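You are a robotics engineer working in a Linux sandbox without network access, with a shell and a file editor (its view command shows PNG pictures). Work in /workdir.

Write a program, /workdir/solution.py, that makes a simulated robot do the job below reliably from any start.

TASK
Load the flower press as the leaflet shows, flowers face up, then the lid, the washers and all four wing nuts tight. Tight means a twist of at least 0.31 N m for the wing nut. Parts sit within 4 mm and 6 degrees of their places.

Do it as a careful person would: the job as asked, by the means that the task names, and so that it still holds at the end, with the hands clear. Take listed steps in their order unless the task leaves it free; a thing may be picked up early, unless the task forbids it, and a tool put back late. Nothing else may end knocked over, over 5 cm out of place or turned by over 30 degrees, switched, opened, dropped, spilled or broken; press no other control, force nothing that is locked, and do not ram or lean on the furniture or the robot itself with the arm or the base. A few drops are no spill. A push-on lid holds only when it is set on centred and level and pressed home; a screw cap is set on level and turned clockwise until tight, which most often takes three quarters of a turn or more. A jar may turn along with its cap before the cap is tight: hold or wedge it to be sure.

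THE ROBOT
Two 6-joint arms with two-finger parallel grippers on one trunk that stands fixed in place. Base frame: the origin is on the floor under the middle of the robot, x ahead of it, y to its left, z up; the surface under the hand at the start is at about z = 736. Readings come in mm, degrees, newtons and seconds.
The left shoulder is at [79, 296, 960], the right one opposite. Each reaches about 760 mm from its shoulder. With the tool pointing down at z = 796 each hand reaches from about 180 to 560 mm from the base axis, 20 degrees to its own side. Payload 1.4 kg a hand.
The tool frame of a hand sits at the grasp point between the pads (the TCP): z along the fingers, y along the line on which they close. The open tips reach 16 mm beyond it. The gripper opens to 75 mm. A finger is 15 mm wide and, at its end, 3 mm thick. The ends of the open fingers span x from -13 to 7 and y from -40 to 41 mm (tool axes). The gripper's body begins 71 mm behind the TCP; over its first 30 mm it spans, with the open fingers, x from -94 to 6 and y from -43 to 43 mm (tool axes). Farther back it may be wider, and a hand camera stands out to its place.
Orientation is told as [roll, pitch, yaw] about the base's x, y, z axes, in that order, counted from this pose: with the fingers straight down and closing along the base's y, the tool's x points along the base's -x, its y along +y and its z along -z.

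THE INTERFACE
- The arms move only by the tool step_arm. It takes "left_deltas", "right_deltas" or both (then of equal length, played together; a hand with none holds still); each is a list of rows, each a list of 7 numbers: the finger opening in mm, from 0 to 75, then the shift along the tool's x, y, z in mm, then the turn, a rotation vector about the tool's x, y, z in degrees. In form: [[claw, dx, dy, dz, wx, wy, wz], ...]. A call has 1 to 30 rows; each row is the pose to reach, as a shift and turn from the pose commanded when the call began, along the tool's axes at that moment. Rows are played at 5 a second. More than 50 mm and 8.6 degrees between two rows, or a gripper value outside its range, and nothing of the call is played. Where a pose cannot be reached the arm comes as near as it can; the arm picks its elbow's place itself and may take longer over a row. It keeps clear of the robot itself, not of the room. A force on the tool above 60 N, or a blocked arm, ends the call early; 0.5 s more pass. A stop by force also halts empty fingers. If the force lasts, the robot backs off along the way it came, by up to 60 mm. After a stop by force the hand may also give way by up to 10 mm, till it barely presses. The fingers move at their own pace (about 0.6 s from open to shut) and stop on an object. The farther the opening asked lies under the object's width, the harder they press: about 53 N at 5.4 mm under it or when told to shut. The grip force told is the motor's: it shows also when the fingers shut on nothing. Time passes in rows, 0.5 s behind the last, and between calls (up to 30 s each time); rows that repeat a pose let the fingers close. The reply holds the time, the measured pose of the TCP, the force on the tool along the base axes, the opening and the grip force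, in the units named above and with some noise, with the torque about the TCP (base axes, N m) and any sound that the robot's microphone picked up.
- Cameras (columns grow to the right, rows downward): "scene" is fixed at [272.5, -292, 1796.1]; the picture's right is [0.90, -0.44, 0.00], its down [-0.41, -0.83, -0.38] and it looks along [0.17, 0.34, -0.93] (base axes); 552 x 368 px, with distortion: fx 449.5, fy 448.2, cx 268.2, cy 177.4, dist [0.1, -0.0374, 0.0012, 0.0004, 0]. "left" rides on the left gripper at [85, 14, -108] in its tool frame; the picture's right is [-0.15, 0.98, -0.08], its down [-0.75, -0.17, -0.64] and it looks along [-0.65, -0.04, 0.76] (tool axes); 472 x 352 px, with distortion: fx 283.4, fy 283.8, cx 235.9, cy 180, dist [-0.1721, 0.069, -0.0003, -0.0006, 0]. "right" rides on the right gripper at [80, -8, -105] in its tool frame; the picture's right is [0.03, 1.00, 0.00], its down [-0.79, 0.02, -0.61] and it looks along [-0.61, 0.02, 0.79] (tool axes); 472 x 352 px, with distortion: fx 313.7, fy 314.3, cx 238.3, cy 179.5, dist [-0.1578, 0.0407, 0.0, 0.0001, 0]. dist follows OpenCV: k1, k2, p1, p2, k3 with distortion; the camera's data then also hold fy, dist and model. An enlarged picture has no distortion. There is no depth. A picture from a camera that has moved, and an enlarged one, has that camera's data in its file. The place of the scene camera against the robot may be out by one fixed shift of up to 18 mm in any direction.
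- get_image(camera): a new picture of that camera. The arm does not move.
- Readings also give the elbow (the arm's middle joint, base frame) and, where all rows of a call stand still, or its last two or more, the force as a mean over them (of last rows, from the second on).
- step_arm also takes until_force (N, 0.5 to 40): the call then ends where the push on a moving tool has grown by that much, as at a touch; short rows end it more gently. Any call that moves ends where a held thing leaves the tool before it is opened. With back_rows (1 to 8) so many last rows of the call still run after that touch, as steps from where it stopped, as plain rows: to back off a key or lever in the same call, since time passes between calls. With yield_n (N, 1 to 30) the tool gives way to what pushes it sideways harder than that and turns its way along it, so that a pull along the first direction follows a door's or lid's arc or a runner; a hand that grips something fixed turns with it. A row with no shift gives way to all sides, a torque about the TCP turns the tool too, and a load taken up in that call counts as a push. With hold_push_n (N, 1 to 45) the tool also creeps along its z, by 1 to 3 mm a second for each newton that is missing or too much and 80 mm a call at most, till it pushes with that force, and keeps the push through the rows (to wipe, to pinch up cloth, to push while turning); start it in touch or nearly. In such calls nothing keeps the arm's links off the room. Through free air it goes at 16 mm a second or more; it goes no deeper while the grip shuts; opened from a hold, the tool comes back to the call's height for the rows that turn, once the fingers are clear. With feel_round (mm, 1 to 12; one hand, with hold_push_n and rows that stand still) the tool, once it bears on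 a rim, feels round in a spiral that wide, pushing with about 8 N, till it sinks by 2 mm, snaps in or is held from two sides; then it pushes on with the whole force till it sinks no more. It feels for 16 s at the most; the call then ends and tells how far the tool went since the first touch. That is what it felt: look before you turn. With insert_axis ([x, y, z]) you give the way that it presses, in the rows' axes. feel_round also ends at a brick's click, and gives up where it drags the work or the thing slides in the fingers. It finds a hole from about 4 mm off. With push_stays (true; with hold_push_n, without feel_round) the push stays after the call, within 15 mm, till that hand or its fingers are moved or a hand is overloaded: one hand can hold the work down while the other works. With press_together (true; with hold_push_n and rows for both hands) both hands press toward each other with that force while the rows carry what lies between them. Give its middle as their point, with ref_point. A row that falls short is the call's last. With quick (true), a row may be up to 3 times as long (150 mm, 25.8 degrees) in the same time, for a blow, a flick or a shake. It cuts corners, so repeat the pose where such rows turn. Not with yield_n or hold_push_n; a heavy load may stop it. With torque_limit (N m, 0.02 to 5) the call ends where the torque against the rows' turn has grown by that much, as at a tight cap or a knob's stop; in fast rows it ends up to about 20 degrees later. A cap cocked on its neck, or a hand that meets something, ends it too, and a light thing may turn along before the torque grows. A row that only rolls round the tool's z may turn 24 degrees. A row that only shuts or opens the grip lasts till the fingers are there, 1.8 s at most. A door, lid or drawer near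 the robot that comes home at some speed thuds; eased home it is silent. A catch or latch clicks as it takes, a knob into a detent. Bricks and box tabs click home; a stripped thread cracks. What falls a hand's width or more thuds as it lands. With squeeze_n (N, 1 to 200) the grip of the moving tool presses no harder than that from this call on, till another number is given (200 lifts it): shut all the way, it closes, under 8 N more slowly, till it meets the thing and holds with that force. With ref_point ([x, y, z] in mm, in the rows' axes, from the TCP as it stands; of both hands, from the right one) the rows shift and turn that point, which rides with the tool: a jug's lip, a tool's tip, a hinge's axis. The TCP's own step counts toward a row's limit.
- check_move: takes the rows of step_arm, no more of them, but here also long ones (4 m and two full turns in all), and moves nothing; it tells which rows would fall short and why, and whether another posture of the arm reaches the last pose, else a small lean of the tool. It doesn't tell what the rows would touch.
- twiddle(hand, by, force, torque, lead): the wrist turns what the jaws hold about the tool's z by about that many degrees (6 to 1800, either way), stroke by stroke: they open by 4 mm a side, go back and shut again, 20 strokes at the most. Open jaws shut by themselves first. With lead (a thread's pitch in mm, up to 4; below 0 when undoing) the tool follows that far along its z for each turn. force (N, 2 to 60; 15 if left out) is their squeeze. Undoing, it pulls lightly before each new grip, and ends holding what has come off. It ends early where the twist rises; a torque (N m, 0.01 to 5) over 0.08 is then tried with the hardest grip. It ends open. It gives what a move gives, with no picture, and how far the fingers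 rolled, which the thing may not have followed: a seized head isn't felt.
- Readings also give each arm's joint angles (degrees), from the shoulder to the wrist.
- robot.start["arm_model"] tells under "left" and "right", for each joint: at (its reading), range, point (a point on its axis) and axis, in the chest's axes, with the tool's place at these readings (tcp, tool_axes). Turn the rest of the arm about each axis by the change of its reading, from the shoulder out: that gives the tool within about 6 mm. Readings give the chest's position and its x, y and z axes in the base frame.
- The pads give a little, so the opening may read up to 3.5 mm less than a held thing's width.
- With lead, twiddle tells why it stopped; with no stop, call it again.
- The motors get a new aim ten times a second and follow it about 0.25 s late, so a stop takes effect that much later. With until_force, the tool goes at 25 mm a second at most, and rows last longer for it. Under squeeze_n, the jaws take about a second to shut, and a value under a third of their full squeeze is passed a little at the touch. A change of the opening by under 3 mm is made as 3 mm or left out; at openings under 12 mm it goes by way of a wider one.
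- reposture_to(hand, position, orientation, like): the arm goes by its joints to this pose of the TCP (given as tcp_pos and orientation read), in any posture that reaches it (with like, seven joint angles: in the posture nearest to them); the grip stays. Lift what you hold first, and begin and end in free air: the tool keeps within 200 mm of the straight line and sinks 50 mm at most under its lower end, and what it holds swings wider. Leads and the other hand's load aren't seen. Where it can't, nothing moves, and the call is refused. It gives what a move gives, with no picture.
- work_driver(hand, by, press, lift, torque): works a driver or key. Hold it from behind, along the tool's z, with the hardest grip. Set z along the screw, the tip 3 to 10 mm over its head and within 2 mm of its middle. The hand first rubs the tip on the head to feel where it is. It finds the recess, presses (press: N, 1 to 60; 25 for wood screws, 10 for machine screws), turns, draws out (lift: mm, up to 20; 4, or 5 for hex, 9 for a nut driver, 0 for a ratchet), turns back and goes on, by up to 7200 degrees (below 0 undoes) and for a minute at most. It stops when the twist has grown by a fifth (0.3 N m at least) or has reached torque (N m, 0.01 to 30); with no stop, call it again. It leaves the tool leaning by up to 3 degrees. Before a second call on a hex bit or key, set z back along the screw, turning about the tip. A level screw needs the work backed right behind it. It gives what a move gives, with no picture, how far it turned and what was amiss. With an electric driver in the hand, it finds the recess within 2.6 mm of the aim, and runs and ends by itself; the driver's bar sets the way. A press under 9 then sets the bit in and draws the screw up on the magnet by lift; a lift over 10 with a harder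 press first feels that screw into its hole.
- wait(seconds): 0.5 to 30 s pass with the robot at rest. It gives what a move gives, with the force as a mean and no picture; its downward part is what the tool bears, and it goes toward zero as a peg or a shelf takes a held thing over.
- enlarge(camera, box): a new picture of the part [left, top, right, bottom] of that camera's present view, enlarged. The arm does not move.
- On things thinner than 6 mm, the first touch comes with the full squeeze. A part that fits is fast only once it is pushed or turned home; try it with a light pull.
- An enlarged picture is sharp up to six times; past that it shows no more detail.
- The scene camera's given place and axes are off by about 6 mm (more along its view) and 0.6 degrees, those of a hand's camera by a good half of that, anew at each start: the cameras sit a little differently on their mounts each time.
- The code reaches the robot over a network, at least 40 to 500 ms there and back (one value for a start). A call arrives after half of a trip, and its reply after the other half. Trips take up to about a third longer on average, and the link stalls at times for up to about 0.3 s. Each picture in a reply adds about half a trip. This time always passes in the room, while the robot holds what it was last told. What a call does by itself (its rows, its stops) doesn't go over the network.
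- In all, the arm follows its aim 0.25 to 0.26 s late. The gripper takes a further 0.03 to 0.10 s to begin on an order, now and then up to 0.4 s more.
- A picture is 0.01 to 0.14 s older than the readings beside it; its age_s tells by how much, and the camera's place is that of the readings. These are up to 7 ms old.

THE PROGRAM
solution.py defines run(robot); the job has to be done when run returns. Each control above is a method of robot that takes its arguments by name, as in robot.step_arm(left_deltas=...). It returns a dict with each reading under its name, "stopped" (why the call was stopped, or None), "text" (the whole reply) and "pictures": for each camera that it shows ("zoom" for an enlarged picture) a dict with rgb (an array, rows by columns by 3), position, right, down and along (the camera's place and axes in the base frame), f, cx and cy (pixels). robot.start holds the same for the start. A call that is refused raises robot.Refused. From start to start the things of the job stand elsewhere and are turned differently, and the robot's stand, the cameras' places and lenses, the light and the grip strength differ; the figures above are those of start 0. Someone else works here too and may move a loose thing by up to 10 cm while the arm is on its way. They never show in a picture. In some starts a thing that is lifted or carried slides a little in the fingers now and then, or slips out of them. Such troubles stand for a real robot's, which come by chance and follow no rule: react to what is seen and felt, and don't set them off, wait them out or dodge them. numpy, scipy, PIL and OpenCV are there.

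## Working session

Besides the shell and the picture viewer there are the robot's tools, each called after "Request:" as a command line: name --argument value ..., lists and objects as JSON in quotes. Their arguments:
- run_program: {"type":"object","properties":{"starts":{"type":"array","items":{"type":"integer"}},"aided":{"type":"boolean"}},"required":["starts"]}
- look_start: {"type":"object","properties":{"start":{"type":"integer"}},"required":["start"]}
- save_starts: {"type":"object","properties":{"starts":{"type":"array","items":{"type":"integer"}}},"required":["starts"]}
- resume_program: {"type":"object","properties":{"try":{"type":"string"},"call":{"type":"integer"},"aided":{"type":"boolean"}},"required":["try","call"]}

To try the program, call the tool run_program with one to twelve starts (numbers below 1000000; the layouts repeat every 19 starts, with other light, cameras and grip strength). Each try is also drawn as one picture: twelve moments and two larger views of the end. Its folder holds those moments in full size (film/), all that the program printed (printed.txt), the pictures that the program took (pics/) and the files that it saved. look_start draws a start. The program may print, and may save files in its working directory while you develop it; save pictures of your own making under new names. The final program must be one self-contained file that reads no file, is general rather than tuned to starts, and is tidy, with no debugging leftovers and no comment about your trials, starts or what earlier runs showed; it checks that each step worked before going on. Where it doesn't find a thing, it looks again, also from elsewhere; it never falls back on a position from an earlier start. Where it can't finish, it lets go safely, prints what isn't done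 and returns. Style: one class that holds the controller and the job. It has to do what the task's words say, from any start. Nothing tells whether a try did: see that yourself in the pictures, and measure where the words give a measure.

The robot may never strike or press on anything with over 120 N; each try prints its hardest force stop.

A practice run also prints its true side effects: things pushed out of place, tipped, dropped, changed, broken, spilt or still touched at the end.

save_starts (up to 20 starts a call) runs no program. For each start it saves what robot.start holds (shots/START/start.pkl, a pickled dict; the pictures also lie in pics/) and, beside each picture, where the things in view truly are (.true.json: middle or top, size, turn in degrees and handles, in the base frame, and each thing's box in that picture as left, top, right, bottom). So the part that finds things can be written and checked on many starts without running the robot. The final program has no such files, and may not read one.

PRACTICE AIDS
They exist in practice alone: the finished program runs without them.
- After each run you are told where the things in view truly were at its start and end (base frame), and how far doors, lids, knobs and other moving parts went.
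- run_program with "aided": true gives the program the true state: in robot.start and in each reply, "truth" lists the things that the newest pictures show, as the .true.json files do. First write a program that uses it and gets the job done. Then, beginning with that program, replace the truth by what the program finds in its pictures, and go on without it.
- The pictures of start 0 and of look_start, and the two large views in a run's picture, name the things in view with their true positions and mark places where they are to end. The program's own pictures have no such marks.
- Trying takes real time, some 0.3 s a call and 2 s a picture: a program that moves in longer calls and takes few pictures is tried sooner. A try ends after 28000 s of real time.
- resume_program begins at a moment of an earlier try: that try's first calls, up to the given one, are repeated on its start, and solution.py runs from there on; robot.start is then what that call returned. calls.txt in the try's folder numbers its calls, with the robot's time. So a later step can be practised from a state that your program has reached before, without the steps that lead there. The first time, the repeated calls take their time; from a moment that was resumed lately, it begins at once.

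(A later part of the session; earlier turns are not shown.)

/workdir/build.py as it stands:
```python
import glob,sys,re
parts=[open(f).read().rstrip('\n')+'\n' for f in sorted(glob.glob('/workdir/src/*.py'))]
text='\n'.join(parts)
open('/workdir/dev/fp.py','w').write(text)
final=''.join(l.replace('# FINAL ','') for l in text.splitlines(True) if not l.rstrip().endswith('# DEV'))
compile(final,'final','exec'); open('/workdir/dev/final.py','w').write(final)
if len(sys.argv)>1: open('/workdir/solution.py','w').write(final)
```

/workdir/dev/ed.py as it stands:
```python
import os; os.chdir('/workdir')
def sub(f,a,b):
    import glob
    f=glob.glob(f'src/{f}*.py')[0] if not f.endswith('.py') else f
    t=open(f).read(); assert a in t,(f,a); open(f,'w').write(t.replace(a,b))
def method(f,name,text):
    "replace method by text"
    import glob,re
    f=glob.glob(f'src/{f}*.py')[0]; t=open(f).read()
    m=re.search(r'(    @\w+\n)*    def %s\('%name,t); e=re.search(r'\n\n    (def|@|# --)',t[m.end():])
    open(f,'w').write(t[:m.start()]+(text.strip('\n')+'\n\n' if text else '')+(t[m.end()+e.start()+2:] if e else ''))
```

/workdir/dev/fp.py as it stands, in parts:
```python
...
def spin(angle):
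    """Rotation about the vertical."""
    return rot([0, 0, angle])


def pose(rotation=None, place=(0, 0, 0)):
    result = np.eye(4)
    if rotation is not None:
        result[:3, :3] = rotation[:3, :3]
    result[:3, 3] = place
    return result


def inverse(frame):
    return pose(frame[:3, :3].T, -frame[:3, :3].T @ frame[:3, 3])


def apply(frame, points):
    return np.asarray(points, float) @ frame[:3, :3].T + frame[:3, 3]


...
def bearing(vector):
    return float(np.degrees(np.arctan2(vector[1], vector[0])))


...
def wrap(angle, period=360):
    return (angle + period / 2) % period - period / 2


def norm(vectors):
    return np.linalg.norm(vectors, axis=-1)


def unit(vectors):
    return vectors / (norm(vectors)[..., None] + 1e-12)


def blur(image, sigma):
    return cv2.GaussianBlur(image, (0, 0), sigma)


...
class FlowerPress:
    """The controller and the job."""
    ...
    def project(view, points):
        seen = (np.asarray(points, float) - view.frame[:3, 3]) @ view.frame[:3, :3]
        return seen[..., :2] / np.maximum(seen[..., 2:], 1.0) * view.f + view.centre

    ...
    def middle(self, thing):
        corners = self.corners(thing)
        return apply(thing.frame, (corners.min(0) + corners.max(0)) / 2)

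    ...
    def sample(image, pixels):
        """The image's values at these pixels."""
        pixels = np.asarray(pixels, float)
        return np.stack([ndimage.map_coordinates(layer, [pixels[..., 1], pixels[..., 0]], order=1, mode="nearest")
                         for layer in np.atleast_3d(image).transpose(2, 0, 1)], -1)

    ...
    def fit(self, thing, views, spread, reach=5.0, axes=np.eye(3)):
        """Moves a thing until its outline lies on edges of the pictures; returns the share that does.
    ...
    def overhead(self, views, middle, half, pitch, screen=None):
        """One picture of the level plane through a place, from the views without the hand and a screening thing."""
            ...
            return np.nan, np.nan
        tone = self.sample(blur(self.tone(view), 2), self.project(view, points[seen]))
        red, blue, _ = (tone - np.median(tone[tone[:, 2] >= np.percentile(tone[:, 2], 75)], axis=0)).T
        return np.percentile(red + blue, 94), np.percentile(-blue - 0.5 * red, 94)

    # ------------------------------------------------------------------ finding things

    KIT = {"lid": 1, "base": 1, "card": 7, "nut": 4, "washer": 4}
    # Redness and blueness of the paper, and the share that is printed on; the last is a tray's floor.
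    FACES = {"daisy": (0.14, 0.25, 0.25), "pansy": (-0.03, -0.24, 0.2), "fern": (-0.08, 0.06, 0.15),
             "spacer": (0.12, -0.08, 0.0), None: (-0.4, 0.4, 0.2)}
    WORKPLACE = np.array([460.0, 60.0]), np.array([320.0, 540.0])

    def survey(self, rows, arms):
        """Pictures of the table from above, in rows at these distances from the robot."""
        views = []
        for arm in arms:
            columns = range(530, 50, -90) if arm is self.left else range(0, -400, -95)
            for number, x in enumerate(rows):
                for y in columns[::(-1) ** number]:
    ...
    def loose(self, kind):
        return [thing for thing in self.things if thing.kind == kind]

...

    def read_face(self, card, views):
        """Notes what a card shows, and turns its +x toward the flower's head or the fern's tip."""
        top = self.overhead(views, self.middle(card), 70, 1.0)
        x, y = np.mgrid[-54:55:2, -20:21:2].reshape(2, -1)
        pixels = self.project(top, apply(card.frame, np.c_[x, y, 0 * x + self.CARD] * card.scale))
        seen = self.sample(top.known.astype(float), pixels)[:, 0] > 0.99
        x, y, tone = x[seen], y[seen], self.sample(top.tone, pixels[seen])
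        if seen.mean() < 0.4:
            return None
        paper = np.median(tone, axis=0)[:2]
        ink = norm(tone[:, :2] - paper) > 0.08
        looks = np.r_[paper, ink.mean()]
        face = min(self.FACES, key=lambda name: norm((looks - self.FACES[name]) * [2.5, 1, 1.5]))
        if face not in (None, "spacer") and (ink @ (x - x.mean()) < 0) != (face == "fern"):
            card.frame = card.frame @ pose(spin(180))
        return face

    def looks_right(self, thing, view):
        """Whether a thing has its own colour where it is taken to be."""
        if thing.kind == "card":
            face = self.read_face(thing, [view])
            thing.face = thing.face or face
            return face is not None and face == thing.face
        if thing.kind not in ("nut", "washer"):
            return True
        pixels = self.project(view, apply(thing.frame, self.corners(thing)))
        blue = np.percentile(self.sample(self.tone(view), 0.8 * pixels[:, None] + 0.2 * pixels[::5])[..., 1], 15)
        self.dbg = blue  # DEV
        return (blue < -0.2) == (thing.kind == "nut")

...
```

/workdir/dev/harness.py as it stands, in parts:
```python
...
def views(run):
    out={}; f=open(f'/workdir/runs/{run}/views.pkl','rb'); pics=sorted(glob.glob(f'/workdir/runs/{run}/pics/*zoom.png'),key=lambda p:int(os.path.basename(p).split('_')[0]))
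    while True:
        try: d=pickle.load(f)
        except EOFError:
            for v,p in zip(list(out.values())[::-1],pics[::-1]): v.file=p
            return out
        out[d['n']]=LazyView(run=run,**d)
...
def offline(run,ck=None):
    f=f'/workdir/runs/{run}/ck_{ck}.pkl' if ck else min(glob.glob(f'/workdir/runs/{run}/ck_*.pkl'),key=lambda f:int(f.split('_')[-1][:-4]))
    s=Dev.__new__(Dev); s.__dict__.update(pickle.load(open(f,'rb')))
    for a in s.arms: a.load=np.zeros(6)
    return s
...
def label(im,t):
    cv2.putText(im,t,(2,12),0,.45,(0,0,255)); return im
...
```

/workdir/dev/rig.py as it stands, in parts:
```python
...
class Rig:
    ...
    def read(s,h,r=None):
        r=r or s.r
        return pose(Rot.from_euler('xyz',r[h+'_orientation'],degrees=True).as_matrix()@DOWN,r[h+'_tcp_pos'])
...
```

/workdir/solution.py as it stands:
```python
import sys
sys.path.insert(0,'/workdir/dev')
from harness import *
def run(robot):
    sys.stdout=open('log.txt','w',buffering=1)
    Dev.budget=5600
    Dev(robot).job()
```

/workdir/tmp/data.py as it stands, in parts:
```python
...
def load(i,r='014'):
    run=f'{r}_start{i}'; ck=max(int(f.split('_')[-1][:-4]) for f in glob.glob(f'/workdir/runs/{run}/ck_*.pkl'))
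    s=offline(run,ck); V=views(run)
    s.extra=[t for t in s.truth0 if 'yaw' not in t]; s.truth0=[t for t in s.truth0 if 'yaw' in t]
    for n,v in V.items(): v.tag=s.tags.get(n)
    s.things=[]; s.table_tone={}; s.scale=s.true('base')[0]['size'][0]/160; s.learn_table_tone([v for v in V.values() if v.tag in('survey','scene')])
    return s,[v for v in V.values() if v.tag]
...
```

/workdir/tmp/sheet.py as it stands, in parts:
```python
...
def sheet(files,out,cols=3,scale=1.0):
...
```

View /workdir/tmp/s.png

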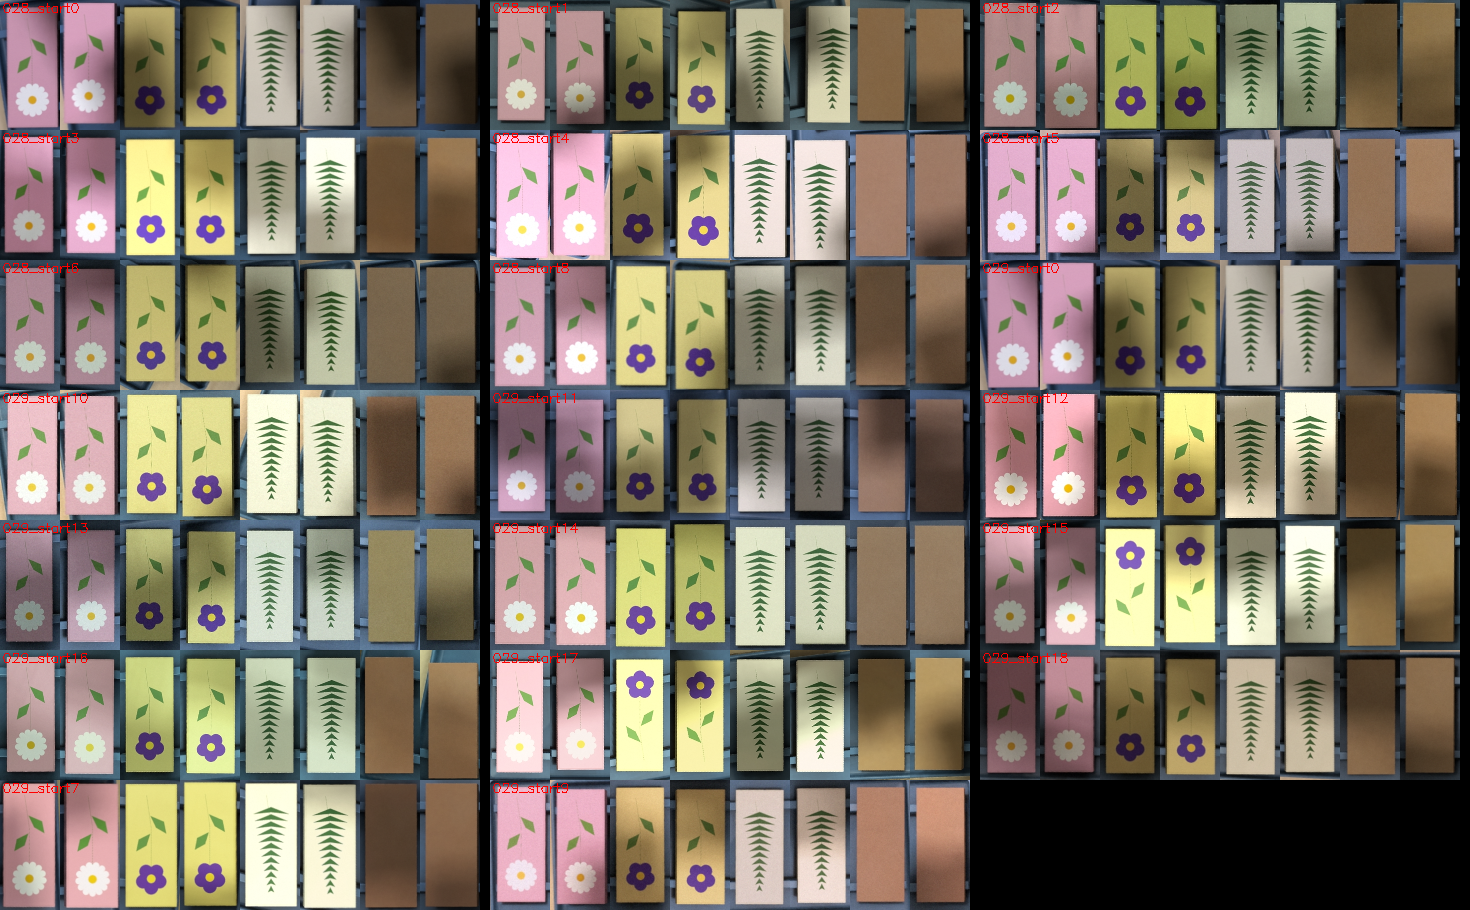

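```bash
cd /workdir && cat > tmp/t5.py <<'EOF'
import sys; sys.path.insert(0,'/workdir/dev')
from harness import *
import io,contextlib
data=[]
runs=sorted(glob.glob('runs/028_*')+glob.glob('runs/029_*'))[int(sys.argv[1])::2]
rng=np.random.default_rng(0)
for run in runs:
    run=run[5:]
    L=open(f'runs/{run}/log.txt').read().split('\n')
    ck=[int(l.split()[3]) for l in L if l.startswith('CK STEP get_to_know')][0]
    s=offline(run,ck); V=views(run)
    def add(s,c,v,face,tag):
        top=s.overhead([v],s.middle(c),70,1.0)
        x,y=np.mgrid[-56:57,-22:23]
        px=s.project(top,apply(c.frame,np.dstack([x,y,0*x+4])*c.scale))
        data.append(dict(run=run,n=v.n,face=face,tag=tag,seen=s.sample(top.known.astype(float),px)[...,0]>0.99,tone=s.sample(top.tone,px)))
    for c in s.loose('card'):
        t=min([t for t in s.truth0 if 'spacer' in t['name'] or t['name'].endswith('blotter')],key=lambda t:norm(c.frame[:2,3]-t['centre'][:2]))
        if abs(wrap(bearing(c.frame[:,0])-t['yaw']))>90: c.frame=c.frame@pose(spin(180))
        for v in [v for n,v in V.items() if ck-70<n<ck and v.tool is not None and v.f>330 and norm(s.project(v,s.middle(c))-[236,176])<70 and (inverse(v.frame)@c.frame)[2,3]>0]:
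            add(s,c,v,t['name'].split()[0],'inspect')
    prev=[int(l.split()[3]) for l in L if l.startswith('CK STEP arrange')][0]
    for l in L:
        w=l.split()
        if l.startswith('CK') and w[1] in('spacer','daisy','pansy','fern'):
            n=int(w[2]); s0=offline(run,prev); s1=offline(run,n)
            c=s1.fitted[-1]; add(s1,c,V[max(k for k in V if k<n)],w[1],'sits')
            v=V[min(k for k in V if k>prev)]
            c=min(s0.loose('card'),key=lambda c:norm((c.frame-v.tool)[:2,3]))
            if s0.fit(c,[v],[3,3,.3,0,0,3],6)>0.7 and c.face==w[1]: add(s0,c,v,c.face,'seize')
            prev=n
pickle.dump(data,open(f'tmp/faces{sys.argv[1]}.pkl','wb')); print(len(data))
EOF
(python3 tmp/t5.py 0 & python3 tmp/t5.py 1; wait); python3 - <<'EOF'
import pickle,numpy as np,cv2
D=pickle.load(open('/workdir/tmp/faces0.pkl','rb'))+pickle.load(open('/workdir/tmp/faces1.pkl','rb'))
ims=[]
for f in('daisy','pansy','fern','spacer'):
    for tag in('inspect','seize','sits'):
        S=[d for d in D if d['face']==f and d['tag']==tag]
        w=np.array([d['seen'] for d in S]); b=np.array([d['tone'][...,2]-np.median(d['tone'][...,2][d['seen']]) for d in S])
        m=(w*b).sum(0)/np.maximum(w.sum(0),1); print(f,tag,len(S),w.mean().round(2),w.mean((1,2)).min().round(2))
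        im=cv2.resize(np.clip(170+170*m,0,255).astype(np.uint8),None,fx=2.6,fy=2.6*2,interpolation=cv2.INTER_NEAREST); im=cv2.cvtColor(im,cv2.COLOR_GRAY2BGR)
        for x in range(-50,60,10): cv2.putText(im,str(x),(0,int((x+56.5)*5.2)+3),0,.3,(0,0,255))
        ims.append(im)
cv2.imwrite('/workdir/tmp/s.png',np.hstack(ims))
EOF
```

```text
265
272
daisy inspect 40 1.0 1.0
daisy seize 20 1.0 0.99
daisy sits 20 0.96 0.84
pansy inspect 40 1.0 1.0
pansy seize 17 1.0 1.0
pansy sits 18 0.97 0.89
fern inspect 40 1.0 1.0
fern seize 18 1.0 0.99
fern sits 19 0.98 0.91
spacer inspect 160 1.0 0.99
spacer seize 68 1.0 0.99
spacer sits 77 0.97 0.82
```

View /workdir/tmp/s.png

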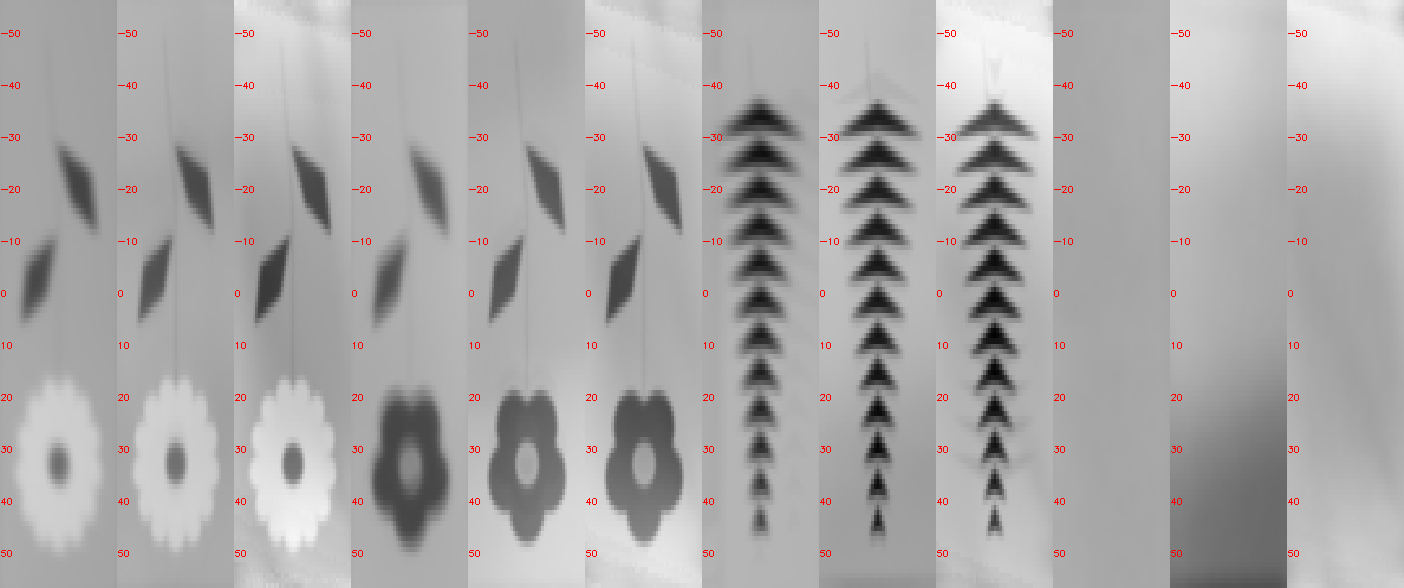

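```bash
cd /workdir && cat > tmp/t6.py <<'EOF'
import sys; sys.path.insert(0,'/workdir/dev')
from harness import *
D=pickle.load(open('/workdir/tmp/faces0.pkl','rb'))+pickle.load(open('/workdir/tmp/faces1.pkl','rb'))
x,y=np.mgrid[-56:57,-22:23]
leaves=1.0*(np.hypot((x+11.5+8.5*np.sign(y))/1.4,np.abs(y)-8)<5); petals=np.abs(np.hypot(x-33,y)-9.5)<5.5
dr={"daisy":leaves-0.5*petals,"pansy":leaves+1.5*petals,"fern":1.0*(x>-37)*(np.abs(y)<(52-x)/9)}
for w,sg in (([0,0,1],(2,6)),([1/6,-1/3,1],(2,6)),([1/6,-1/3,1],(2,4)),([1/6,-1/3,1],(2.5,5))):
  R=[]
  for d in D:
    seen=d['seen']
    def detail(im):
        a,b=(blur(im*seen,s)/(blur(1.0*seen,s)+1e-6) for s in sg); return (a-b)[seen]
    dk=-detail(d['tone']@w)
    sc=sorted([(unit(detail(m[::k,::k]))@dk/np.hypot(norm(dk),1.0),n,k) for n,m in dr.items() for k in(1,-1)])[::-1]
    R.append((d,sc,norm(dk)))
  print(w,sg)
  for f in('daisy','pansy','fern','spacer'):
    S=[r for r in R if r[0]['face']==f]
    print(' ',f,'best',np.percentile([r[1][0][0] for r in S],[0,5,50,95,100]),'lead',np.percentile([r[1][0][0]-r[1][1][0] for r in S],[0,5,50]),'amp',np.percentile([r[2] for r in S],[0,50,100]),[(r[0]['run'],r[0]['tag'],r[1][0][1:]) for r in S if f!='spacer' and r[1][0][1:]!=(f,1)])
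P=np.array([np.median(d['tone'][d['seen']],axis=0) for d in D if d['face']=='spacer']); print(np.percentile(P[:,0]-P[:,1],[0,5,50,100]))
EOF
python3 tmp/t6.py
```

```text
[0, 0, 1] (2, 6)
  daisy best [0.34 0.66 0.8  0.83 0.85] lead [0.27 0.58 0.76] amp [3.36 4.77 6.23] []
  pansy best [0.32 0.65 0.83 0.87 0.88] lead [0.21 0.58 0.73] amp [4.57 6.23 7.23] []
  fern best [0.01 0.61 0.79 0.82 0.83] lead [0.03 0.2  0.28] amp [ 4.4   5.75 15.62] [('029_start15', 'sits', ('fern', -1)), ('028_start1', 'inspect', ('daisy', 1)), ('029_start9', 'sits', ('fern', -1))]
  spacer best [-0.02  0.02  0.09  0.2   0.35] lead [0.   0.   0.02] amp [0.18 1.18 8.84] []
[0.16666666666666666, -0.3333333333333333, 1] (2, 6)
  daisy best [0.35 0.64 0.77 0.82 0.84] lead [0.33 0.53 0.74] amp [2.39 3.59 4.43] []
  pansy best [0.32 0.68 0.88 0.9  0.9 ] lead [0.19 0.63 0.8 ] amp [6.71 9.02 9.81] []
  fern best [0.01 0.61 0.78 0.81 0.83] lead [0.02 0.2  0.28] amp [ 4.02  5.46 16.11] [('029_start15', 'sits', ('fern', -1)), ('028_start1', 'inspect', ('daisy', 1)), ('029_start9', 'sits', ('fern', -1))]
  spacer best [-0.01  0.01  0.08  0.2   0.34] lead [0.   0.   0.03] amp [ 0.14  1.14 10.18] []
[0.16666666666666666, -0.3333333333333333, 1] (2, 4)
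  daisy best [0.22 0.53 0.67 0.71 0.73] lead [0.21 0.41 0.64] amp [1.47 2.14 2.64] []
  pansy best [0.23 0.59 0.82 0.84 0.85] lead [0.07 0.54 0.75] amp [4.07 5.42 5.91] []
  fern best [0.07 0.43 0.61 0.65 0.67] lead [0.05 0.2  0.32] amp [2.51 3.41 8.92] [('029_start15', 'sits', ('fern', -1)), ('029_start9', 'sits', ('fern', -1))]
  spacer best [0.   0.01 0.04 0.12 0.19] lead [0.   0.   0.01] amp [0.09 0.53 6.16] []
[0.16666666666666666, -0.3333333333333333, 1] (2.5, 5)
  daisy best [0.32 0.62 0.74 0.79 0.8 ] lead [0.3  0.49 0.71] amp [1.61 2.4  2.96] []
  pansy best [0.3  0.67 0.88 0.89 0.9 ] lead [0.16 0.62 0.8 ] amp [4.51 6.02 6.58] []
  fern best [0.02 0.61 0.8  0.83 0.84] lead [0.02 0.21 0.3 ] amp [ 2.51  3.4  10.35] [('029_start15', 'sits', ('fern', -1)), ('029_start9', 'sits', ('fern', -1))]
  spacer best [0.   0.01 0.06 0.16 0.28] lead [0.   0.   0.02] amp [0.09 0.71 6.84] []
[0.12 0.15 0.23 0.42]
```

```bash
cd /workdir && cat > tmp/t6.py <<'EOF'
import sys; sys.path.insert(0,'/workdir/dev')
from harness import *
D=pickle.load(open('/workdir/tmp/faces0.pkl','rb'))+pickle.load(open('/workdir/tmp/faces1.pkl','rb'))
x,y=np.mgrid[-56:57,-22:23]
leaves=1.0*(np.hypot((x+11.5+8.5*np.sign(y))/1.4,np.abs(y)-8)<5); petals=np.abs(np.hypot(x-33,y)-9.5)<5.5
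dr={"daisy":leaves-0.5*petals,"pansy":leaves+petals,"fern":1.0*(x>-37)*(np.abs(y)<(52-x)/9)}
ims=[]
for w,sg in (([0,0,1],(2.5,5)),):
  R=[]
  for d in D:
    seen=d['seen']
    def detail(im):
        a,b=(blur(im*seen,s)/(blur(1.0*seen,s)+1e-6) for s in sg); return np.tanh(8*(a-b)[seen])
    dk=-detail(d['tone']@w)
    sc=sorted([(unit(detail(m[::k,::k]))@dk/np.hypot(norm(dk),6.0),n,k) for n,m in dr.items() for k in(1,-1)])[::-1]
    R.append((d,sc,norm(dk)))
    if (sc[0][0]<0.55) if d['face']!='spacer' else sc[0][0]>0.22:
        ims.append(label(cv2.resize(cv2.cvtColor((np.clip(170+120*(d['tone'][...,2]-np.median(d['tone'][...,2])),0,255)*seen).astype(np.uint8),cv2.COLOR_GRAY2BGR),None,fx=2,fy=2),'%.2f'%sc[0][0]+d['tag'])); print(d['run'],d['n'],d['face'],d['tag'],sc[0])
  print(w,sg)
  for f in('daisy','pansy','fern','spacer'):
    S=[r for r in R if r[0]['face']==f]
    print(' ',f,'best',np.percentile([r[1][0][0] for r in S],[0,5,50,95,100]),'lead',np.percentile([r[1][0][0]-r[1][1][0] for r in S],[0,5,50]),'amp',np.percentile([r[2] for r in S],[0,50,100]),[(r[0]['run'],r[0]['tag'],r[1][0][1:]) for r in S if f!='spacer' and r[1][0][1:]!=(f,1)])
cv2.imwrite('tmp/s.png',np.hstack(ims[:16]))
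EOF
python3 tmp/t6.py
```

```text
028_start0 530 spacer seize (np.float64(0.24626401105630222), 'pansy', 1)
029_start0 67 daisy inspect (np.float64(0.5279989254175296), 'daisy', 1)
029_start0 617 spacer seize (np.float64(0.24776528386561977), 'pansy', 1)
028_start1 67 fern inspect (np.float64(0.049352438743743635), 'daisy', 1)
028_start5 132 spacer inspect (np.float64(0.3014199820586213), 'fern', -1)
028_start8 484 pansy seize (np.float64(0.3151469122343442), 'pansy', 1)
029_start10 154 pansy inspect (np.float64(0.47637558011329095), 'pansy', 1)
029_start10 306 spacer sits (np.float64(0.22732932920906804), 'pansy', -1)
029_start10 246 spacer seize (np.float64(0.23043409403872125), 'daisy', -1)
029_start9 326 daisy seize (np.float64(0.2972670701336121), 'daisy', 1)
[0, 0, 1] (2.5, 5)
  daisy best [0.3  0.61 0.75 0.8  0.82] lead [0.23 0.52 0.71] amp [14.39 20.18 24.6 ] []
  pansy best [0.32 0.63 0.8  0.83 0.84] lead [0.21 0.57 0.7 ] amp [20.51 25.94 28.93] []
  fern best [0.05 0.63 0.8  0.84 0.85] lead [0.03 0.23 0.32] amp [19.14 23.48 44.5 ] [('029_start15', 'sits', ('fern', -1)), ('028_start1', 'inspect', ('daisy', 1)), ('029_start9', 'sits', ('fern', -1))]
  spacer best [-0.01  0.01  0.07  0.18  0.3 ] lead [0.   0.   0.03] amp [ 0.92  5.79 27.06] []
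```

View /workdir/tmp/s.png

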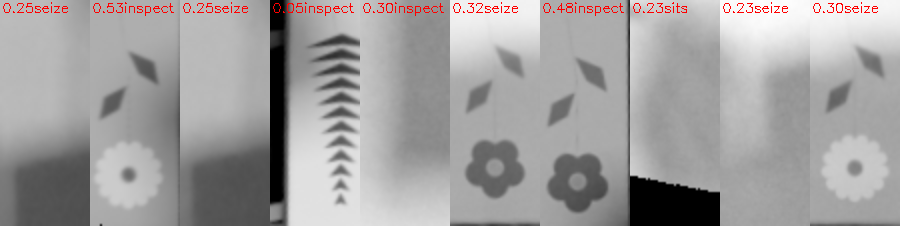

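```bash
cd /workdir && cat > tmp/e4.py <<'EOF'
import sys; sys.path.insert(0,'/workdir/dev')
from ed import *
method('55','read_face','''
    def read_face(self, card, view):
        """What a card shows, or None; turns its +x toward the flower's head or the fern's tip."""
        def detail(image):
            fine, coarse = (blur(image * seen, sigma) / (blur(seen, sigma) + 1e-6) for sigma in (2.5, 5))
            return np.float32(np.tanh(8 * (fine - coarse)) * seen)

        top = self.overhead([view], self.middle(card), 70, 1.0)
        x, y = np.mgrid[-56:57, -22:23]
        pixels = self.project(top, apply(card.frame, np.dstack([x, y, 0 * x + self.CARD]) * card.scale))
        seen, tone = self.sample(1.0 * top.known, pixels)[..., 0].round(), self.sample(top.tone, pixels)
        if hasattr(view, 'dev'): seen, tone = view.dev  # DEV
        if seen.mean() < 0.6:
            return None
        leaves = 1.0 * (np.hypot((x + 11.5 + 8.5 * np.sign(y)) / 1.4, np.abs(y) - 8) < 5)
        petals = np.abs(np.hypot(x - 33, y) - 9.5) < 5.5
        drawings = {"daisy": leaves - petals / 2, "pansy": leaves + petals, "fern": (x > -37) & (9 * np.abs(y) < 52 - x)}
        darkness = np.pad(detail(-tone[..., 2]), 6)
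        likeness, face, way = max(
            (cv2.matchTemplate(darkness, detail(drawing[::way, ::way]), cv2.TM_CCORR_NORMED).max(), face, way)
            for face, drawing in drawings.items() for way in (1, -1))
        colours = tone[seen > 0][:, :2]
        paper = np.median(colours, axis=0)
        self.dbg = likeness, paper[0] - paper[1], np.percentile(norm(colours - paper), 92), np.linalg.norm(darkness), way  # DEV
        if likeness > 0.58:
            card.frame = card.frame @ pose(spin(90 - 90 * way))
            return face
        return "spacer" if paper[0] > paper[1] and np.percentile(norm(colours - paper), 92) < 0.2 else None
''')
sub('55','face = self.read_face(thing, [view])','face = self.read_face(thing, view)')
sub('55','''    # Redness and blueness of the paper, and the share that is printed on; the last is a tray's floor.
    FACES = {"daisy": (0.14, 0.25, 0.25), "pansy": (-0.03, -0.24, 0.2), "fern": (-0.08, 0.06, 0.15),
             "spacer": (0.12, -0.08, 0.0), None: (-0.4, 0.4, 0.2)}
''','')
EOF
python3 tmp/e4.py && python3 build.py && grep -n "FACES\|read_face" dev/fp.py && cat > tmp/t6.py <<'EOF'
import sys; sys.path.insert(0,'/workdir/dev')
from harness import *
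D=pickle.load(open('/workdir/tmp/faces0.pkl','rb'))+pickle.load(open('/workdir/tmp/faces1.pkl','rb'))
s=offline('029_start0',89); v=views('029_start0')[67]; c=s.loose('card')[0]; R=[]
top=s.overhead([v],s.middle(c),70,1.0); s.overhead=lambda *a:top
for d in D:
    v.dev=(1.0*d['seen'],d['tone']); f=s.read_face(c,v); R.append((d['face'],s.dbg))
    if f!=d['face'] or (f!='spacer' and s.dbg[-1]<0): print(d['run'],d['n'],d['tag'],d['face'],f,np.array(s.dbg))
for f in('daisy','pansy','fern','spacer'):
    print(f); print(np.percentile([r[1][:4] for r in R if r[0]==f],[0,2,50,98,100],axis=0).T)
EOF
python3 tmp/t6.py
```

```text
1164:    def read_face(self, card, view):
1195:            face = self.read_face(thing, view)
029_start15 492 sits fern fern [ 0.8  -0.21  0.29 23.37 -1.  ]
028_start1 67 inspect fern None [ 0.25 -0.16  0.33 44.5  -1.  ]
029_start16 140 inspect spacer None [ 0.25  0.25  0.66 27.06  1.  ]
029_start9 485 sits fern fern [ 0.79 -0.1   0.25 22.97 -1.  ]
daisy
[[ 0.69  0.7   0.82  0.86  0.86]
 [-0.22 -0.2  -0.09  0.01  0.02]
 [ 0.12  0.16  0.28  0.34  0.35]
 [14.39 15.31 20.18 23.06 24.6 ]]
pansy
[[ 0.78  0.8   0.85  0.87  0.88]
 [-0.1  -0.04  0.25  0.35  0.37]
 [ 0.81  0.84  1.13  1.46  1.53]
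 [20.51 21.68 25.94 28.63 28.93]]
fern
[[ 0.25  0.77  0.85  0.88  0.88]
 [-0.25 -0.24 -0.12 -0.04 -0.03]
 [ 0.18  0.18  0.3   0.47  0.5 ]
 [19.14 19.75 23.48 28.94 44.5 ]]
spacer
[[ 0.11  0.13  0.24  0.41  0.49]
 [ 0.12  0.14  0.23  0.38  0.42]
 [ 0.01  0.01  0.03  0.06  0.66]
 [ 0.92  1.02  5.79 17.76 27.06]]
```

```bash
cd /workdir && grep -h "^leaflet" runs/02[89]_*/log.txt | cut -c1-100; awk '/CK washer 908/{c=1} c' runs/029_start7/log.txt | cut -c1-170 | head -90
```

```text
leaflet 0.8195130228996277 [0.47 0.05 0.04] [0.06 0.49 0.14]
leaflet 0.8048150539398193 [0.38 0.03 0.03] [0.04 0.37 0.1 ]
leaflet 0.8150274157524109 [0.24 0.01 0.  ] [0.13 0.51 0.15]
leaflet 0.8154844641685486 [0.3  0.   0.01] [0.09 0.12 0.44]
leaflet 0.800830066204071 [0.22 0.01 0.01] [0.1  0.43 0.13]
leaflet 0.810455322265625 [0.36 0.02 0.02] [0.05 0.4  0.11]
leaflet 0.8205942511558533 [0.36 0.05 0.04] [0.03 0.31 0.08]
leaflet 0.8172615766525269 [0.34 0.01 0.01] [0.1  0.14 0.51]
leaflet 0.8195130228996277 [0.48 0.05 0.04] [0.06 0.49 0.14]
leaflet 0.8074225187301636 [0.29 0.   0.01] [0.13 0.49 0.12]
leaflet 0.8166918754577637 [0.32 0.02 0.01] [0.04 0.31 0.1 ]
leaflet 0.7818616628646851 [0.39 0.01 0.01] [0.13 0.66 0.19]
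leaflet 0.8068215250968933 [0.3  0.01 0.  ] [0.14 0.63 0.19]
leaflet 0.800731897354126 [0.25 0.   0.01] [0.1  0.14 0.44]
leaflet 0.8102662563323975 [0.3  0.   0.03] [0.12 0.19 0.42]
leaflet 0.6558808088302612 [0.43 0.01 0.01] [0.11 0.16 0.64]
leaflet 0.7341551184654236 [0.25 0.   0.01] [0.15 0.19 0.58]
leaflet 0.8117672801017761 [0.35 0.   0.01] [0.12 0.15 0.58]
leaflet 0.8130998611450195 [0.42 0.03 0.03] [0.05 0.42 0.11]
leaflet 0.8157904148101807 [0.25 0.   0.01] [0.1  0.14 0.44]
CK washer 908 t=1135 real=1742
grasp washer [ 589.27 -326.7   740.33] ('right', [(0, 0, -0.4), 105, 0, 0, 0], 32, '8.1')
   spot washer 0.46 0.68 [ 582.57 -321.01  740.71] -1 0
   settled [-0.59 -0.41  0.12  0.74  0.08  0.05] [  3.15  69.72  47.32  63.01  89.59 -99.49]
   settled [-0.64 -1.27 -0.04  0.3   0.15 -0.01] [  2.7   69.73  47.21  63.1   89.   -99.8 ]
   settled [-0.29  0.1  -0.    0.3   0.15  0.1 ] [  2.7   69.73  47.21  63.1   89.   -99.8 ]
  seized 8.8 [ 0.88  0.03  0.06 -0.3  -0.07  1.02]
   held 0.31 9 [-6.1  -0.25  0.42  0.46 12.92  0.1 ] 8.8
   spot washer 0.20 0.30 [ 586.14 -351.61  740.16] 1 0
   spot washer 0.61 0.82 [ 585.3  -363.06  740.03] 1 0
grasp washer [ 585.3  -363.06  740.03] ('right', [(0, 0, -0.4), 345, 0, 16, 0], 32, '11.3')
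   spot washer 0.52 0.95 [ 586.32 -359.27  740.4 ] -0 0
   settled [-3.22 -2.67 -9.22  0.07  0.88 -0.26] [-5.61 65.61 52.42 45.12 91.11  9.29]
   settled [-4.48 -1.48 -9.96  0.18  1.05 -0.22] [-5.67 65.57 52.49 45.02 91.2   9.31]
   settled [-3.69 -2.13 -9.5   0.16  0.72 -0.25] [-5.57 66.14 51.4  45.87 91.19  9.31]
   settled [-3.59 -1.77 -8.89  0.27  1.1  -0.12] [-5.66 65.5  52.71 44.72 91.28  9.31]
   spot washer 0.67 0.58 [ 584.82 -361.74  740.26] 1 0
   spot washer 0.56 0.50 [ 583.68 -361.21  750.22] 1 0
   spot washer 0.14 0.29 [ 583.33 -367.88  740.2 ] 1 0
   spot washer 0.14 0.28 [ 589.43 -360.84  750.24] -1 0
   spot washer 0.13 0.35 [ 578.52 -362.93  750.26] -1 0
   spot washer 0.12 0.21 [ 599.9  -354.93  740.23] 0 0
   spot washer 0.53 0.59 [ 586.27 -356.65  740.17] -0 0
grasp washer [ 586.27 -356.65  740.17] None
   spot washer 0.67 0.58 [ 585.07 -362.41  740.22] 1 0
grasp washer [ 585.07 -362.41  740.22] ('right', [(0, 0, -0.4), 0, 0, 16, 0], 32, '10.9')
   spot washer 0.53 0.95 [ 586.87 -357.4   740.34] 0 0
   settled [-2.43 -3.5  -9.23 -0.86  1.22 -0.19] [-6.14 65.23 53.29 44.37 85.91 -5.1 ]
   settled [-3.89 -2.61 -9.38 -0.86  0.87 -0.15] [-6.   66.03 51.66 45.63 85.99 -5.1 ]
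   settled [-3.12 -2.31 -9.52 -0.74  0.85 -0.17] [-5.95 66.08 51.52 45.73 86.1  -5.11]
   settled [-2.62 -2.44 -8.5  -0.64  0.89 -0.1 ] [-5.92 65.89 51.91 45.31 86.21 -5.1 ]
   spot washer 0.70 0.58 [ 586.19 -362.72  740.25] 2 0
grasp washer [ 586.19 -362.72  740.25] ('right', [(0, 0, -0.4), 15, 0, 16, 0], 32, '11.0')
   spot washer 0.53 0.94 [ 588.03 -357.86  740.37] 1 0
   settled [-3.04 -2.78 -9.47 -0.13  1.14 -0.09] [ -5.84  66.3   51.01  46.72  82.42 -20.59]
   settled [-3.64 -4.47 -9.27 -1.    0.98 -0.42] [ -6.28  66.87  49.94  47.55  81.39 -20.99]
   settled [-2.85 -1.59 -8.33 -1.01  0.86 -0.22] [ -6.3   66.95  49.77  47.6   81.3  -20.92]
   settled [-4.25 -2.66 -9.46 -0.99  1.05 -0.3 ] [ -6.31  66.89  49.89  47.49  81.42 -20.89]
   spot washer 0.70 0.59 [ 586.45 -362.97  740.23] -3 0
grasp washer [ 586.45 -362.97  740.23] ('right', [(0, 0, -0.4), 0, 0, 24, 0], 32, '12.5')
   spot washer 0.53 0.94 [ 588.85 -357.81  740.46] 0 0
   settled [-7.73  0.48 -9.93  0.74  1.98 -0.01] [-6.1  57.67 69.77 26.59 86.29 -5.59]
   settled [-5.12  0.   -9.43  0.82  1.6   0.03] [-6.07 58.48 68.1  27.81 86.29 -5.88]
   settled [-6.63 -2.49 -8.37 -0.51  1.32 -0.17] [-6.58 59.62 65.89 29.18 84.89 -5.69]
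   settled [-6.17  0.92 -9.93 -0.6   1.48 -0.13] [-6.71 60.09 64.9  29.71 84.59 -5.92]
   spot washer 0.67 0.58 [ 599.39 -364.27  740.26] -1 0
grasp washer [ 599.39 -364.27  740.26] ('right', [(0, 0, -0.4), 15, 0, 24, 0], 32, '12.4')
   spot washer 0.53 0.94 [ 601.45 -359.63  740.48] 0 0
   settled [-4.29 -3.1  -9.49 -0.59  1.21 -0.16] [ -7.24  61.44  62.    33.09  78.72 -20.11]
   settled [-4.14 -1.57 -8.74 -0.62  1.   -0.21] [ -7.2   61.62  61.59  33.38  78.72 -20.01]
   settled [-4.65 -1.59 -9.08 -0.58  1.17 -0.12] [ -7.12  61.5   61.89  33.    78.8  -19.88]
   settled [ -4.94  -1.61 -10.11  -0.55   1.11  -0.19] [ -7.09  61.81  61.26  33.56  78.78 -20.01]
   spot washer 0.74 0.59 [ 600.72 -364.78  736.81] -0 0
grasp washer [ 600.72 -364.78  736.81] None
   spot washer 0.75 0.59 [ 601.27 -364.5   736.88] 0 0
grasp washer [ 601.27 -364.5   736.88] None
grasp washer [ 581.27 -399.14  736.88] ('right', [(0, 0, -0.4), 240, 0, 0, 0], 32, '5.1')
grasp washer [ 594.33 -403.89  736.88] ('right', [(0, 0, -0.4), 105, 0, 0, 0], 32, '7.6')
grasp washer [ 608.22 -403.89  736.88] ('right', [(0, 0, -0.4), 345, 0, 24, 0], 32, '9.4')
grasp washer [ 621.27 -399.14  736.88] ('right', [(0, 0, -0.4), 345, 0, 24, 0], 32, '9.8')
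grasp washer [ 631.92 -390.21  736.88] ('right', [(0, 0, -0.4), 345, 0, 24, 0], 32, '10.6')
grasp washer [ 638.86 -378.18  736.88] ('right', [(0, 0, -0.4), 315, 0, 32, 0], 32, '11.5')
draw 200.0 None False
   spot washer 0.75 0.58 [ 601.33 -364.71  736.88] 2 0
grasp washer [ 601.33 -364.71  736.88] None
grasp washer [ 581.33 -399.35  736.88] ('right', [(0, 0, -0.4), 240, 0, 0, 0], 32, '5.3')
grasp washer [ 594.39 -404.11  736.88] ('right', [(0, 0, -0.4), 105, 0, 0, 0], 32, '7.1')
grasp washer [ 608.28 -404.11  736.88] ('right', [(0, 0, -0.4), 345, 0, 24, 0], 32, '9.4')
grasp washer [ 621.33 -399.35  736.88] ('right', [(0, 0, -0.4), 345, 0, 24, 0], 32, '9.8')
grasp washer [ 631.98 -390.43  736.88] ('right', [(0, 0, -0.4), 345, 0, 24, 0], 32, '10.6')
grasp washer [ 638.92 -378.39  736.88] ('right', [(0, 0, -0.4), 315, 0, 32, 0], 32, '11.5')
draw 200.0 None False
   spot washer 0.71 0.58 [ 600.53 -364.6   740.23] -2 0
grasp washer [ 600.53 -364.6   740.23] ('right', [(0, 0, -0.4), 30, 0, 24, 0], 32, '12.5')
   spot washer 0.55 0.92 [ 602.12 -359.85  740.47] 0 0
   settled [-3.02 -1.96 -6.89 -0.16  0.91  0.2 ] [ -7.9   63.88  57.2   38.71  73.62 -34.88]
   settled [-3.09 -0.54 -7.16 -0.17  0.84  0.01] [ -7.91  64.09  56.8   39.01  73.59 -34.9 ]
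   settled [-2.84 -0.62 -6.91 -0.31  0.58  0.02] [ -7.9   64.39  56.11  39.52  73.71 -34.49]
   settled [-3.   -0.67 -7.25 -0.4   0.81  0.12] [ -7.9   64.13  56.69  38.97  73.71 -34.11]
   spot washer 0.69 0.58 [ 602.28 -364.69  740.21] -1 0
grasp washer [ 602.28 -364.69  740.21] ('right', [(0, 0, -0.4), 345, 0, 24, 0], 32, '12.5')
   spot washer 0.57 0.94 [ 604.27 -363.59  740.55] -0 0
   settled [-2.77  0.41 -1.49  0.02  0.51  0.07] [-5.59 62.47 61.78 31.4  92.4   9.5 ]
   settled [-1.91  0.28 -1.02  0.19 -0.72 -0.35] [-5.59 62.47 61.58 32.7  92.49  8.78]
   settled [-0.51 -0.06  0.66  0.35 -0.94 -0.26] [-5.62 61.33 63.94 31.61 92.7   8.99]
  seized 3.8 [-3.   -1.86 -0.72 -0.85  1.07  0.5 ]
   held 0.63 9 [ -8.62   0.24   0.63  -0.38 -12.21   0.2 ] 3.8
  [1168 step_arm] ['stopped in row 24 (right hand): the held thing left the tool; the commanded pose is now the measured one']
   spot base 0.19 0.33 [385.87 -28.01 776.35] -19 0
   spot base 0.18 0.38 [340.42 -11.96 776.39] -19 0
```

```bash
cd /workdir && awk '/CK washer 908/{c=1} c' runs/029_start7/log.txt | cut -c1-170 | tail -n +88 | head -60; cat tmp/sheet.py; sed -n 905,925p runs/029_start7/calls.txt | cut -c1-160
```

```text
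  [1168 step_arm] ['stopped in row 24 (right hand): the held thing left the tool; the commanded pose is now the measured one']
   spot base 0.19 0.33 [385.87 -28.01 776.35] -19 0
   spot base 0.18 0.38 [340.42 -11.96 776.39] -19 0
   spot base 0.16 0.29 [311.02  10.27 776.55] 70 0
   spot base 0.15 0.28 [360.86 -19.14 776.37] -19 0
   spot base 0.17 0.44 [319.83  29.75 776.12] 72 0
   spot base 0.12 0.22 [311.89  19.26 776.54] 83 0
   spot base 0.23 0.51 [315.12  29.98 776.45] 71 0
   spot base 0.22 0.36 [338.17 -12.56 776.54] -19 0
   spot base 0.19 0.32 [397.95 -33.39 776.51] -19 0
   spot base 0.18 0.36 [432.51 -45.4  776.52] -19 0
   spot base 0.17 0.26 [440.32 -13.48 776.48] 70 0
   spot base 0.17 0.34 [278.06   8.73 776.5 ] -20 0
   spot base 0.31 0.42 [330.78  75.34 776.51] 71 0
   spot base 0.28 0.43 [312.27  22.41 776.45] 71 0
   spot base 0.27 0.42 [322.48  51.39 776.51] 71 0
   spot base 0.16 0.26 [305.74  23.93 776.51] 83 0
   spot base 0.16 0.28 [388.01 -38.38 776.52] -19 0
   spot base 0.15 0.29 [310.85  82.85 776.47] 76 0
   spot base 0.24 0.54 [304.37  21.44 776.49] 71 0
   spot base 0.22 0.46 [327.03 -13.14 776.54] -19 0
   spot base 0.18 0.32 [296.92  25.25 776.54] 80 0
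   spot base 0.17 0.42 [388.91 -35.18 776.54] -20 0
   spot base 0.16 0.37 [422.84 -47.31 776.5 ] -19 0
   spot base 0.16 0.29 [400.04 -12.72 776.51] 71 0
   spot base 0.27 0.60 [306.3  27.2 776.5] 71 0
   support 0.05
  sits False [-1.23 -0.29 -0.04  0.04  0.33 -0.06]
   spot base 0.24 0.40 [294.42  31.6  776.53] 76 0
   spot base 0.19 0.43 [304.98  17.14 776.59] 71 0
   spot base 0.16 0.37 [309.08  38.88 776.37] 69 0
   spot base 0.14 0.31 [302.08  41.35 776.54] 81 0
   spot base 0.12 0.30 [300.5   24.48 776.54] 62 0
   spot base 0.12 0.30 [298.44  25.66 776.54] 86 0
   spot base 0.29 0.41 [316.77  39.22 776.36] 71 0
   spot base 0.22 0.30 [337.18  -2.16 776.43] 161 0
   spot base 0.19 0.30 [306.23   9.28 776.33] 70 0
   spot base 0.15 0.21 [275.06  19.75 776.51] 160 0
   spot base 0.13 0.25 [313.79  46.48 776.51] 61 0
   spot base 0.22 0.34 [307.44  53.81 776.56] 70 0
   spot base 0.17 0.31 [327.4    9.75 776.36] 161 0
   spot base 0.14 0.26 [294.82  20.83 776.54] 69 0
   spot base 0.28 0.74 [208.73  91.27 776.28] 76 0
   support 0.00
  sits False [0. 0. 0. 0. 0. 0.]
   spot base 0.27 0.67 [210.09  92.49 776.34] 75 0
   support 0.24
  sits False [-1.63 -0.02  0.01  0.15  0.36 -0.04]
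   spot washer 0.73 0.59 [340.84   6.17 736.78] -0 0
grasp washer [340.84   6.17 736.78] None
   spot washer 0.78 0.83 [341.76   2.06 736.93] 1 0
grasp washer [341.76   2.06 736.93] None
grasp washer [381.76   2.06 736.93] ('left', [(0, 0, -0.4), 0, 0, 0, 0], 32, '4.0')
grasp washer [379.34  15.74 736.93] ('left', [(0, 0, -0.4), 0, 0, 0, 0], 32, '4.0')
grasp washer [372.4   27.77 736.93] ('left', [(0, 0, -0.4), 0, 0, 0, 0], 32, '4.0')
grasp washer [361.76  36.7  736.93] ('left', [(0, 0, -0.4), 0, 0, 0, 0], 32, '4.0')
grasp washer [348.7   41.45 736.93] ('left', [(0, 0, -0.4), 0, 0, 0, 0], 32, '4.0')
grasp washer [334.81  41.45 736.93] ('left', [(0, 0, -0.4), 0, 0, 0, 0], 32, '4.0')
grasp washer [321.76  36.7  736.93] ('left', [(0, 0, -0.4), 0, 0, 0, 0], 32, '4.0')
grasp washer [311.11  27.77 736.93] ('left', [(0, 0, -0.4), 0, 0, 0, 0], 32, '4.0')
import sys,glob,cv2,numpy as np,os
def sheet(files,out,cols=3,scale=1.0):
    ims=[]
    for f in files:
        im=cv2.imread(f) if isinstance(f,str) else f
        if scale!=1: im=cv2.resize(im,None,fx=scale,fy=scale,interpolation=cv2.INTER_AREA if scale<1 else cv2.INTER_CUBIC)
        if isinstance(f,str): cv2.putText(im,os.path.basename(f)[:-4],(3,14),0,0.5,(0,0,255),1)
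        ims.append(im)
    H=max(i.shape[0] for i in ims);W=max(i.shape[1] for i in ims)
    rows=(len(ims)+cols-1)//cols
    m=np.zeros((rows*H,cols*W,3),np.uint8)
    for k,i in enumerate(ims): m[k//cols*H:k//cols*H+i.shape[0],k%cols*W:k%cols*W+i.shape[1]]=i
    cv2.imwrite(out,m)
if __name__=='__main__':
    sheet(sys.argv[3:],'/workdir/tmp/s.png',int(sys.argv[1]),float(sys.argv[2]))
905 1133.9 s step_arm
906 1134.0 s enlarge
907 1134.2 s enlarge
908 1135.3 s wait
909 1141.7 s step_arm
910 1141.7 s enlarge
911 1144.8 s step_arm
912 1144.9 s enlarge
913 1146.1 s step_arm
914 1147.3 s step_arm
915 1147.4 s enlarge
916 1148.6 s step_arm
917 1149.8 s step_arm
918 1151.0 s step_arm
919 1152.2 s step_arm
920 1152.2 s enlarge
921 1154.1 s step_arm
922 1154.8 s step_arm
923 1154.9 s enlarge
924 1157.3 s step_arm
925 1157.4 s enlarge
```

```bash
cd /workdir && cat > tmp/pv.py <<'EOF'
"""pv.py RUN kind lo hi [cols scale] | RUN kind n1,n2,...  contact sheet of views with nearest truth of kind"""
import sys; sys.path.insert(0,'/workdir/dev'); sys.path.insert(0,'/workdir/tmp')
from harness import *
from sheet import sheet
run,kind=sys.argv[1:3]; V=views(run); a=sys.argv[3:]
if ',' in a[0]: ns=[int(n) for n in a[0].split(',') if n]; a=a[1:]
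else: ns=[n for n in V if int(a[0])<=n<=int(a[1])]; a=a[2:]
cols,sc=(int(a[0]),float(a[1])) if a else (5,0.62)
ims=[]
for n in ns[:25]:
    v=V[n]; im=cv2.resize(np.ascontiguousarray(v.rgb[...,::-1]),None,fx=sc,fy=sc,interpolation=cv2.INTER_AREA)
    T=[t for t in v.truth or [] if kind in t['name'] and 'tray' not in t['name']]
    T.sort(key=lambda t:norm(FlowerPress.project(v,t['centre'])-[236,176]))
    txt='%d %s '%(n,v.name[0])+(' '.join('%d'%c for c in T[0]['centre'])+' y%d t%d'%(T[0]['yaw'],T[0]['tilt']) if T else '')
    cv2.rectangle(im,(0,0),(300,15),(255,255,255),-1); ims.append(label(im,txt))
sheet(ims,'/workdir/tmp/s.png',cols); print(len(ns))
EOF
python3 tmp/pv.py 029_start7 washer 909 960
```

```text
21
```

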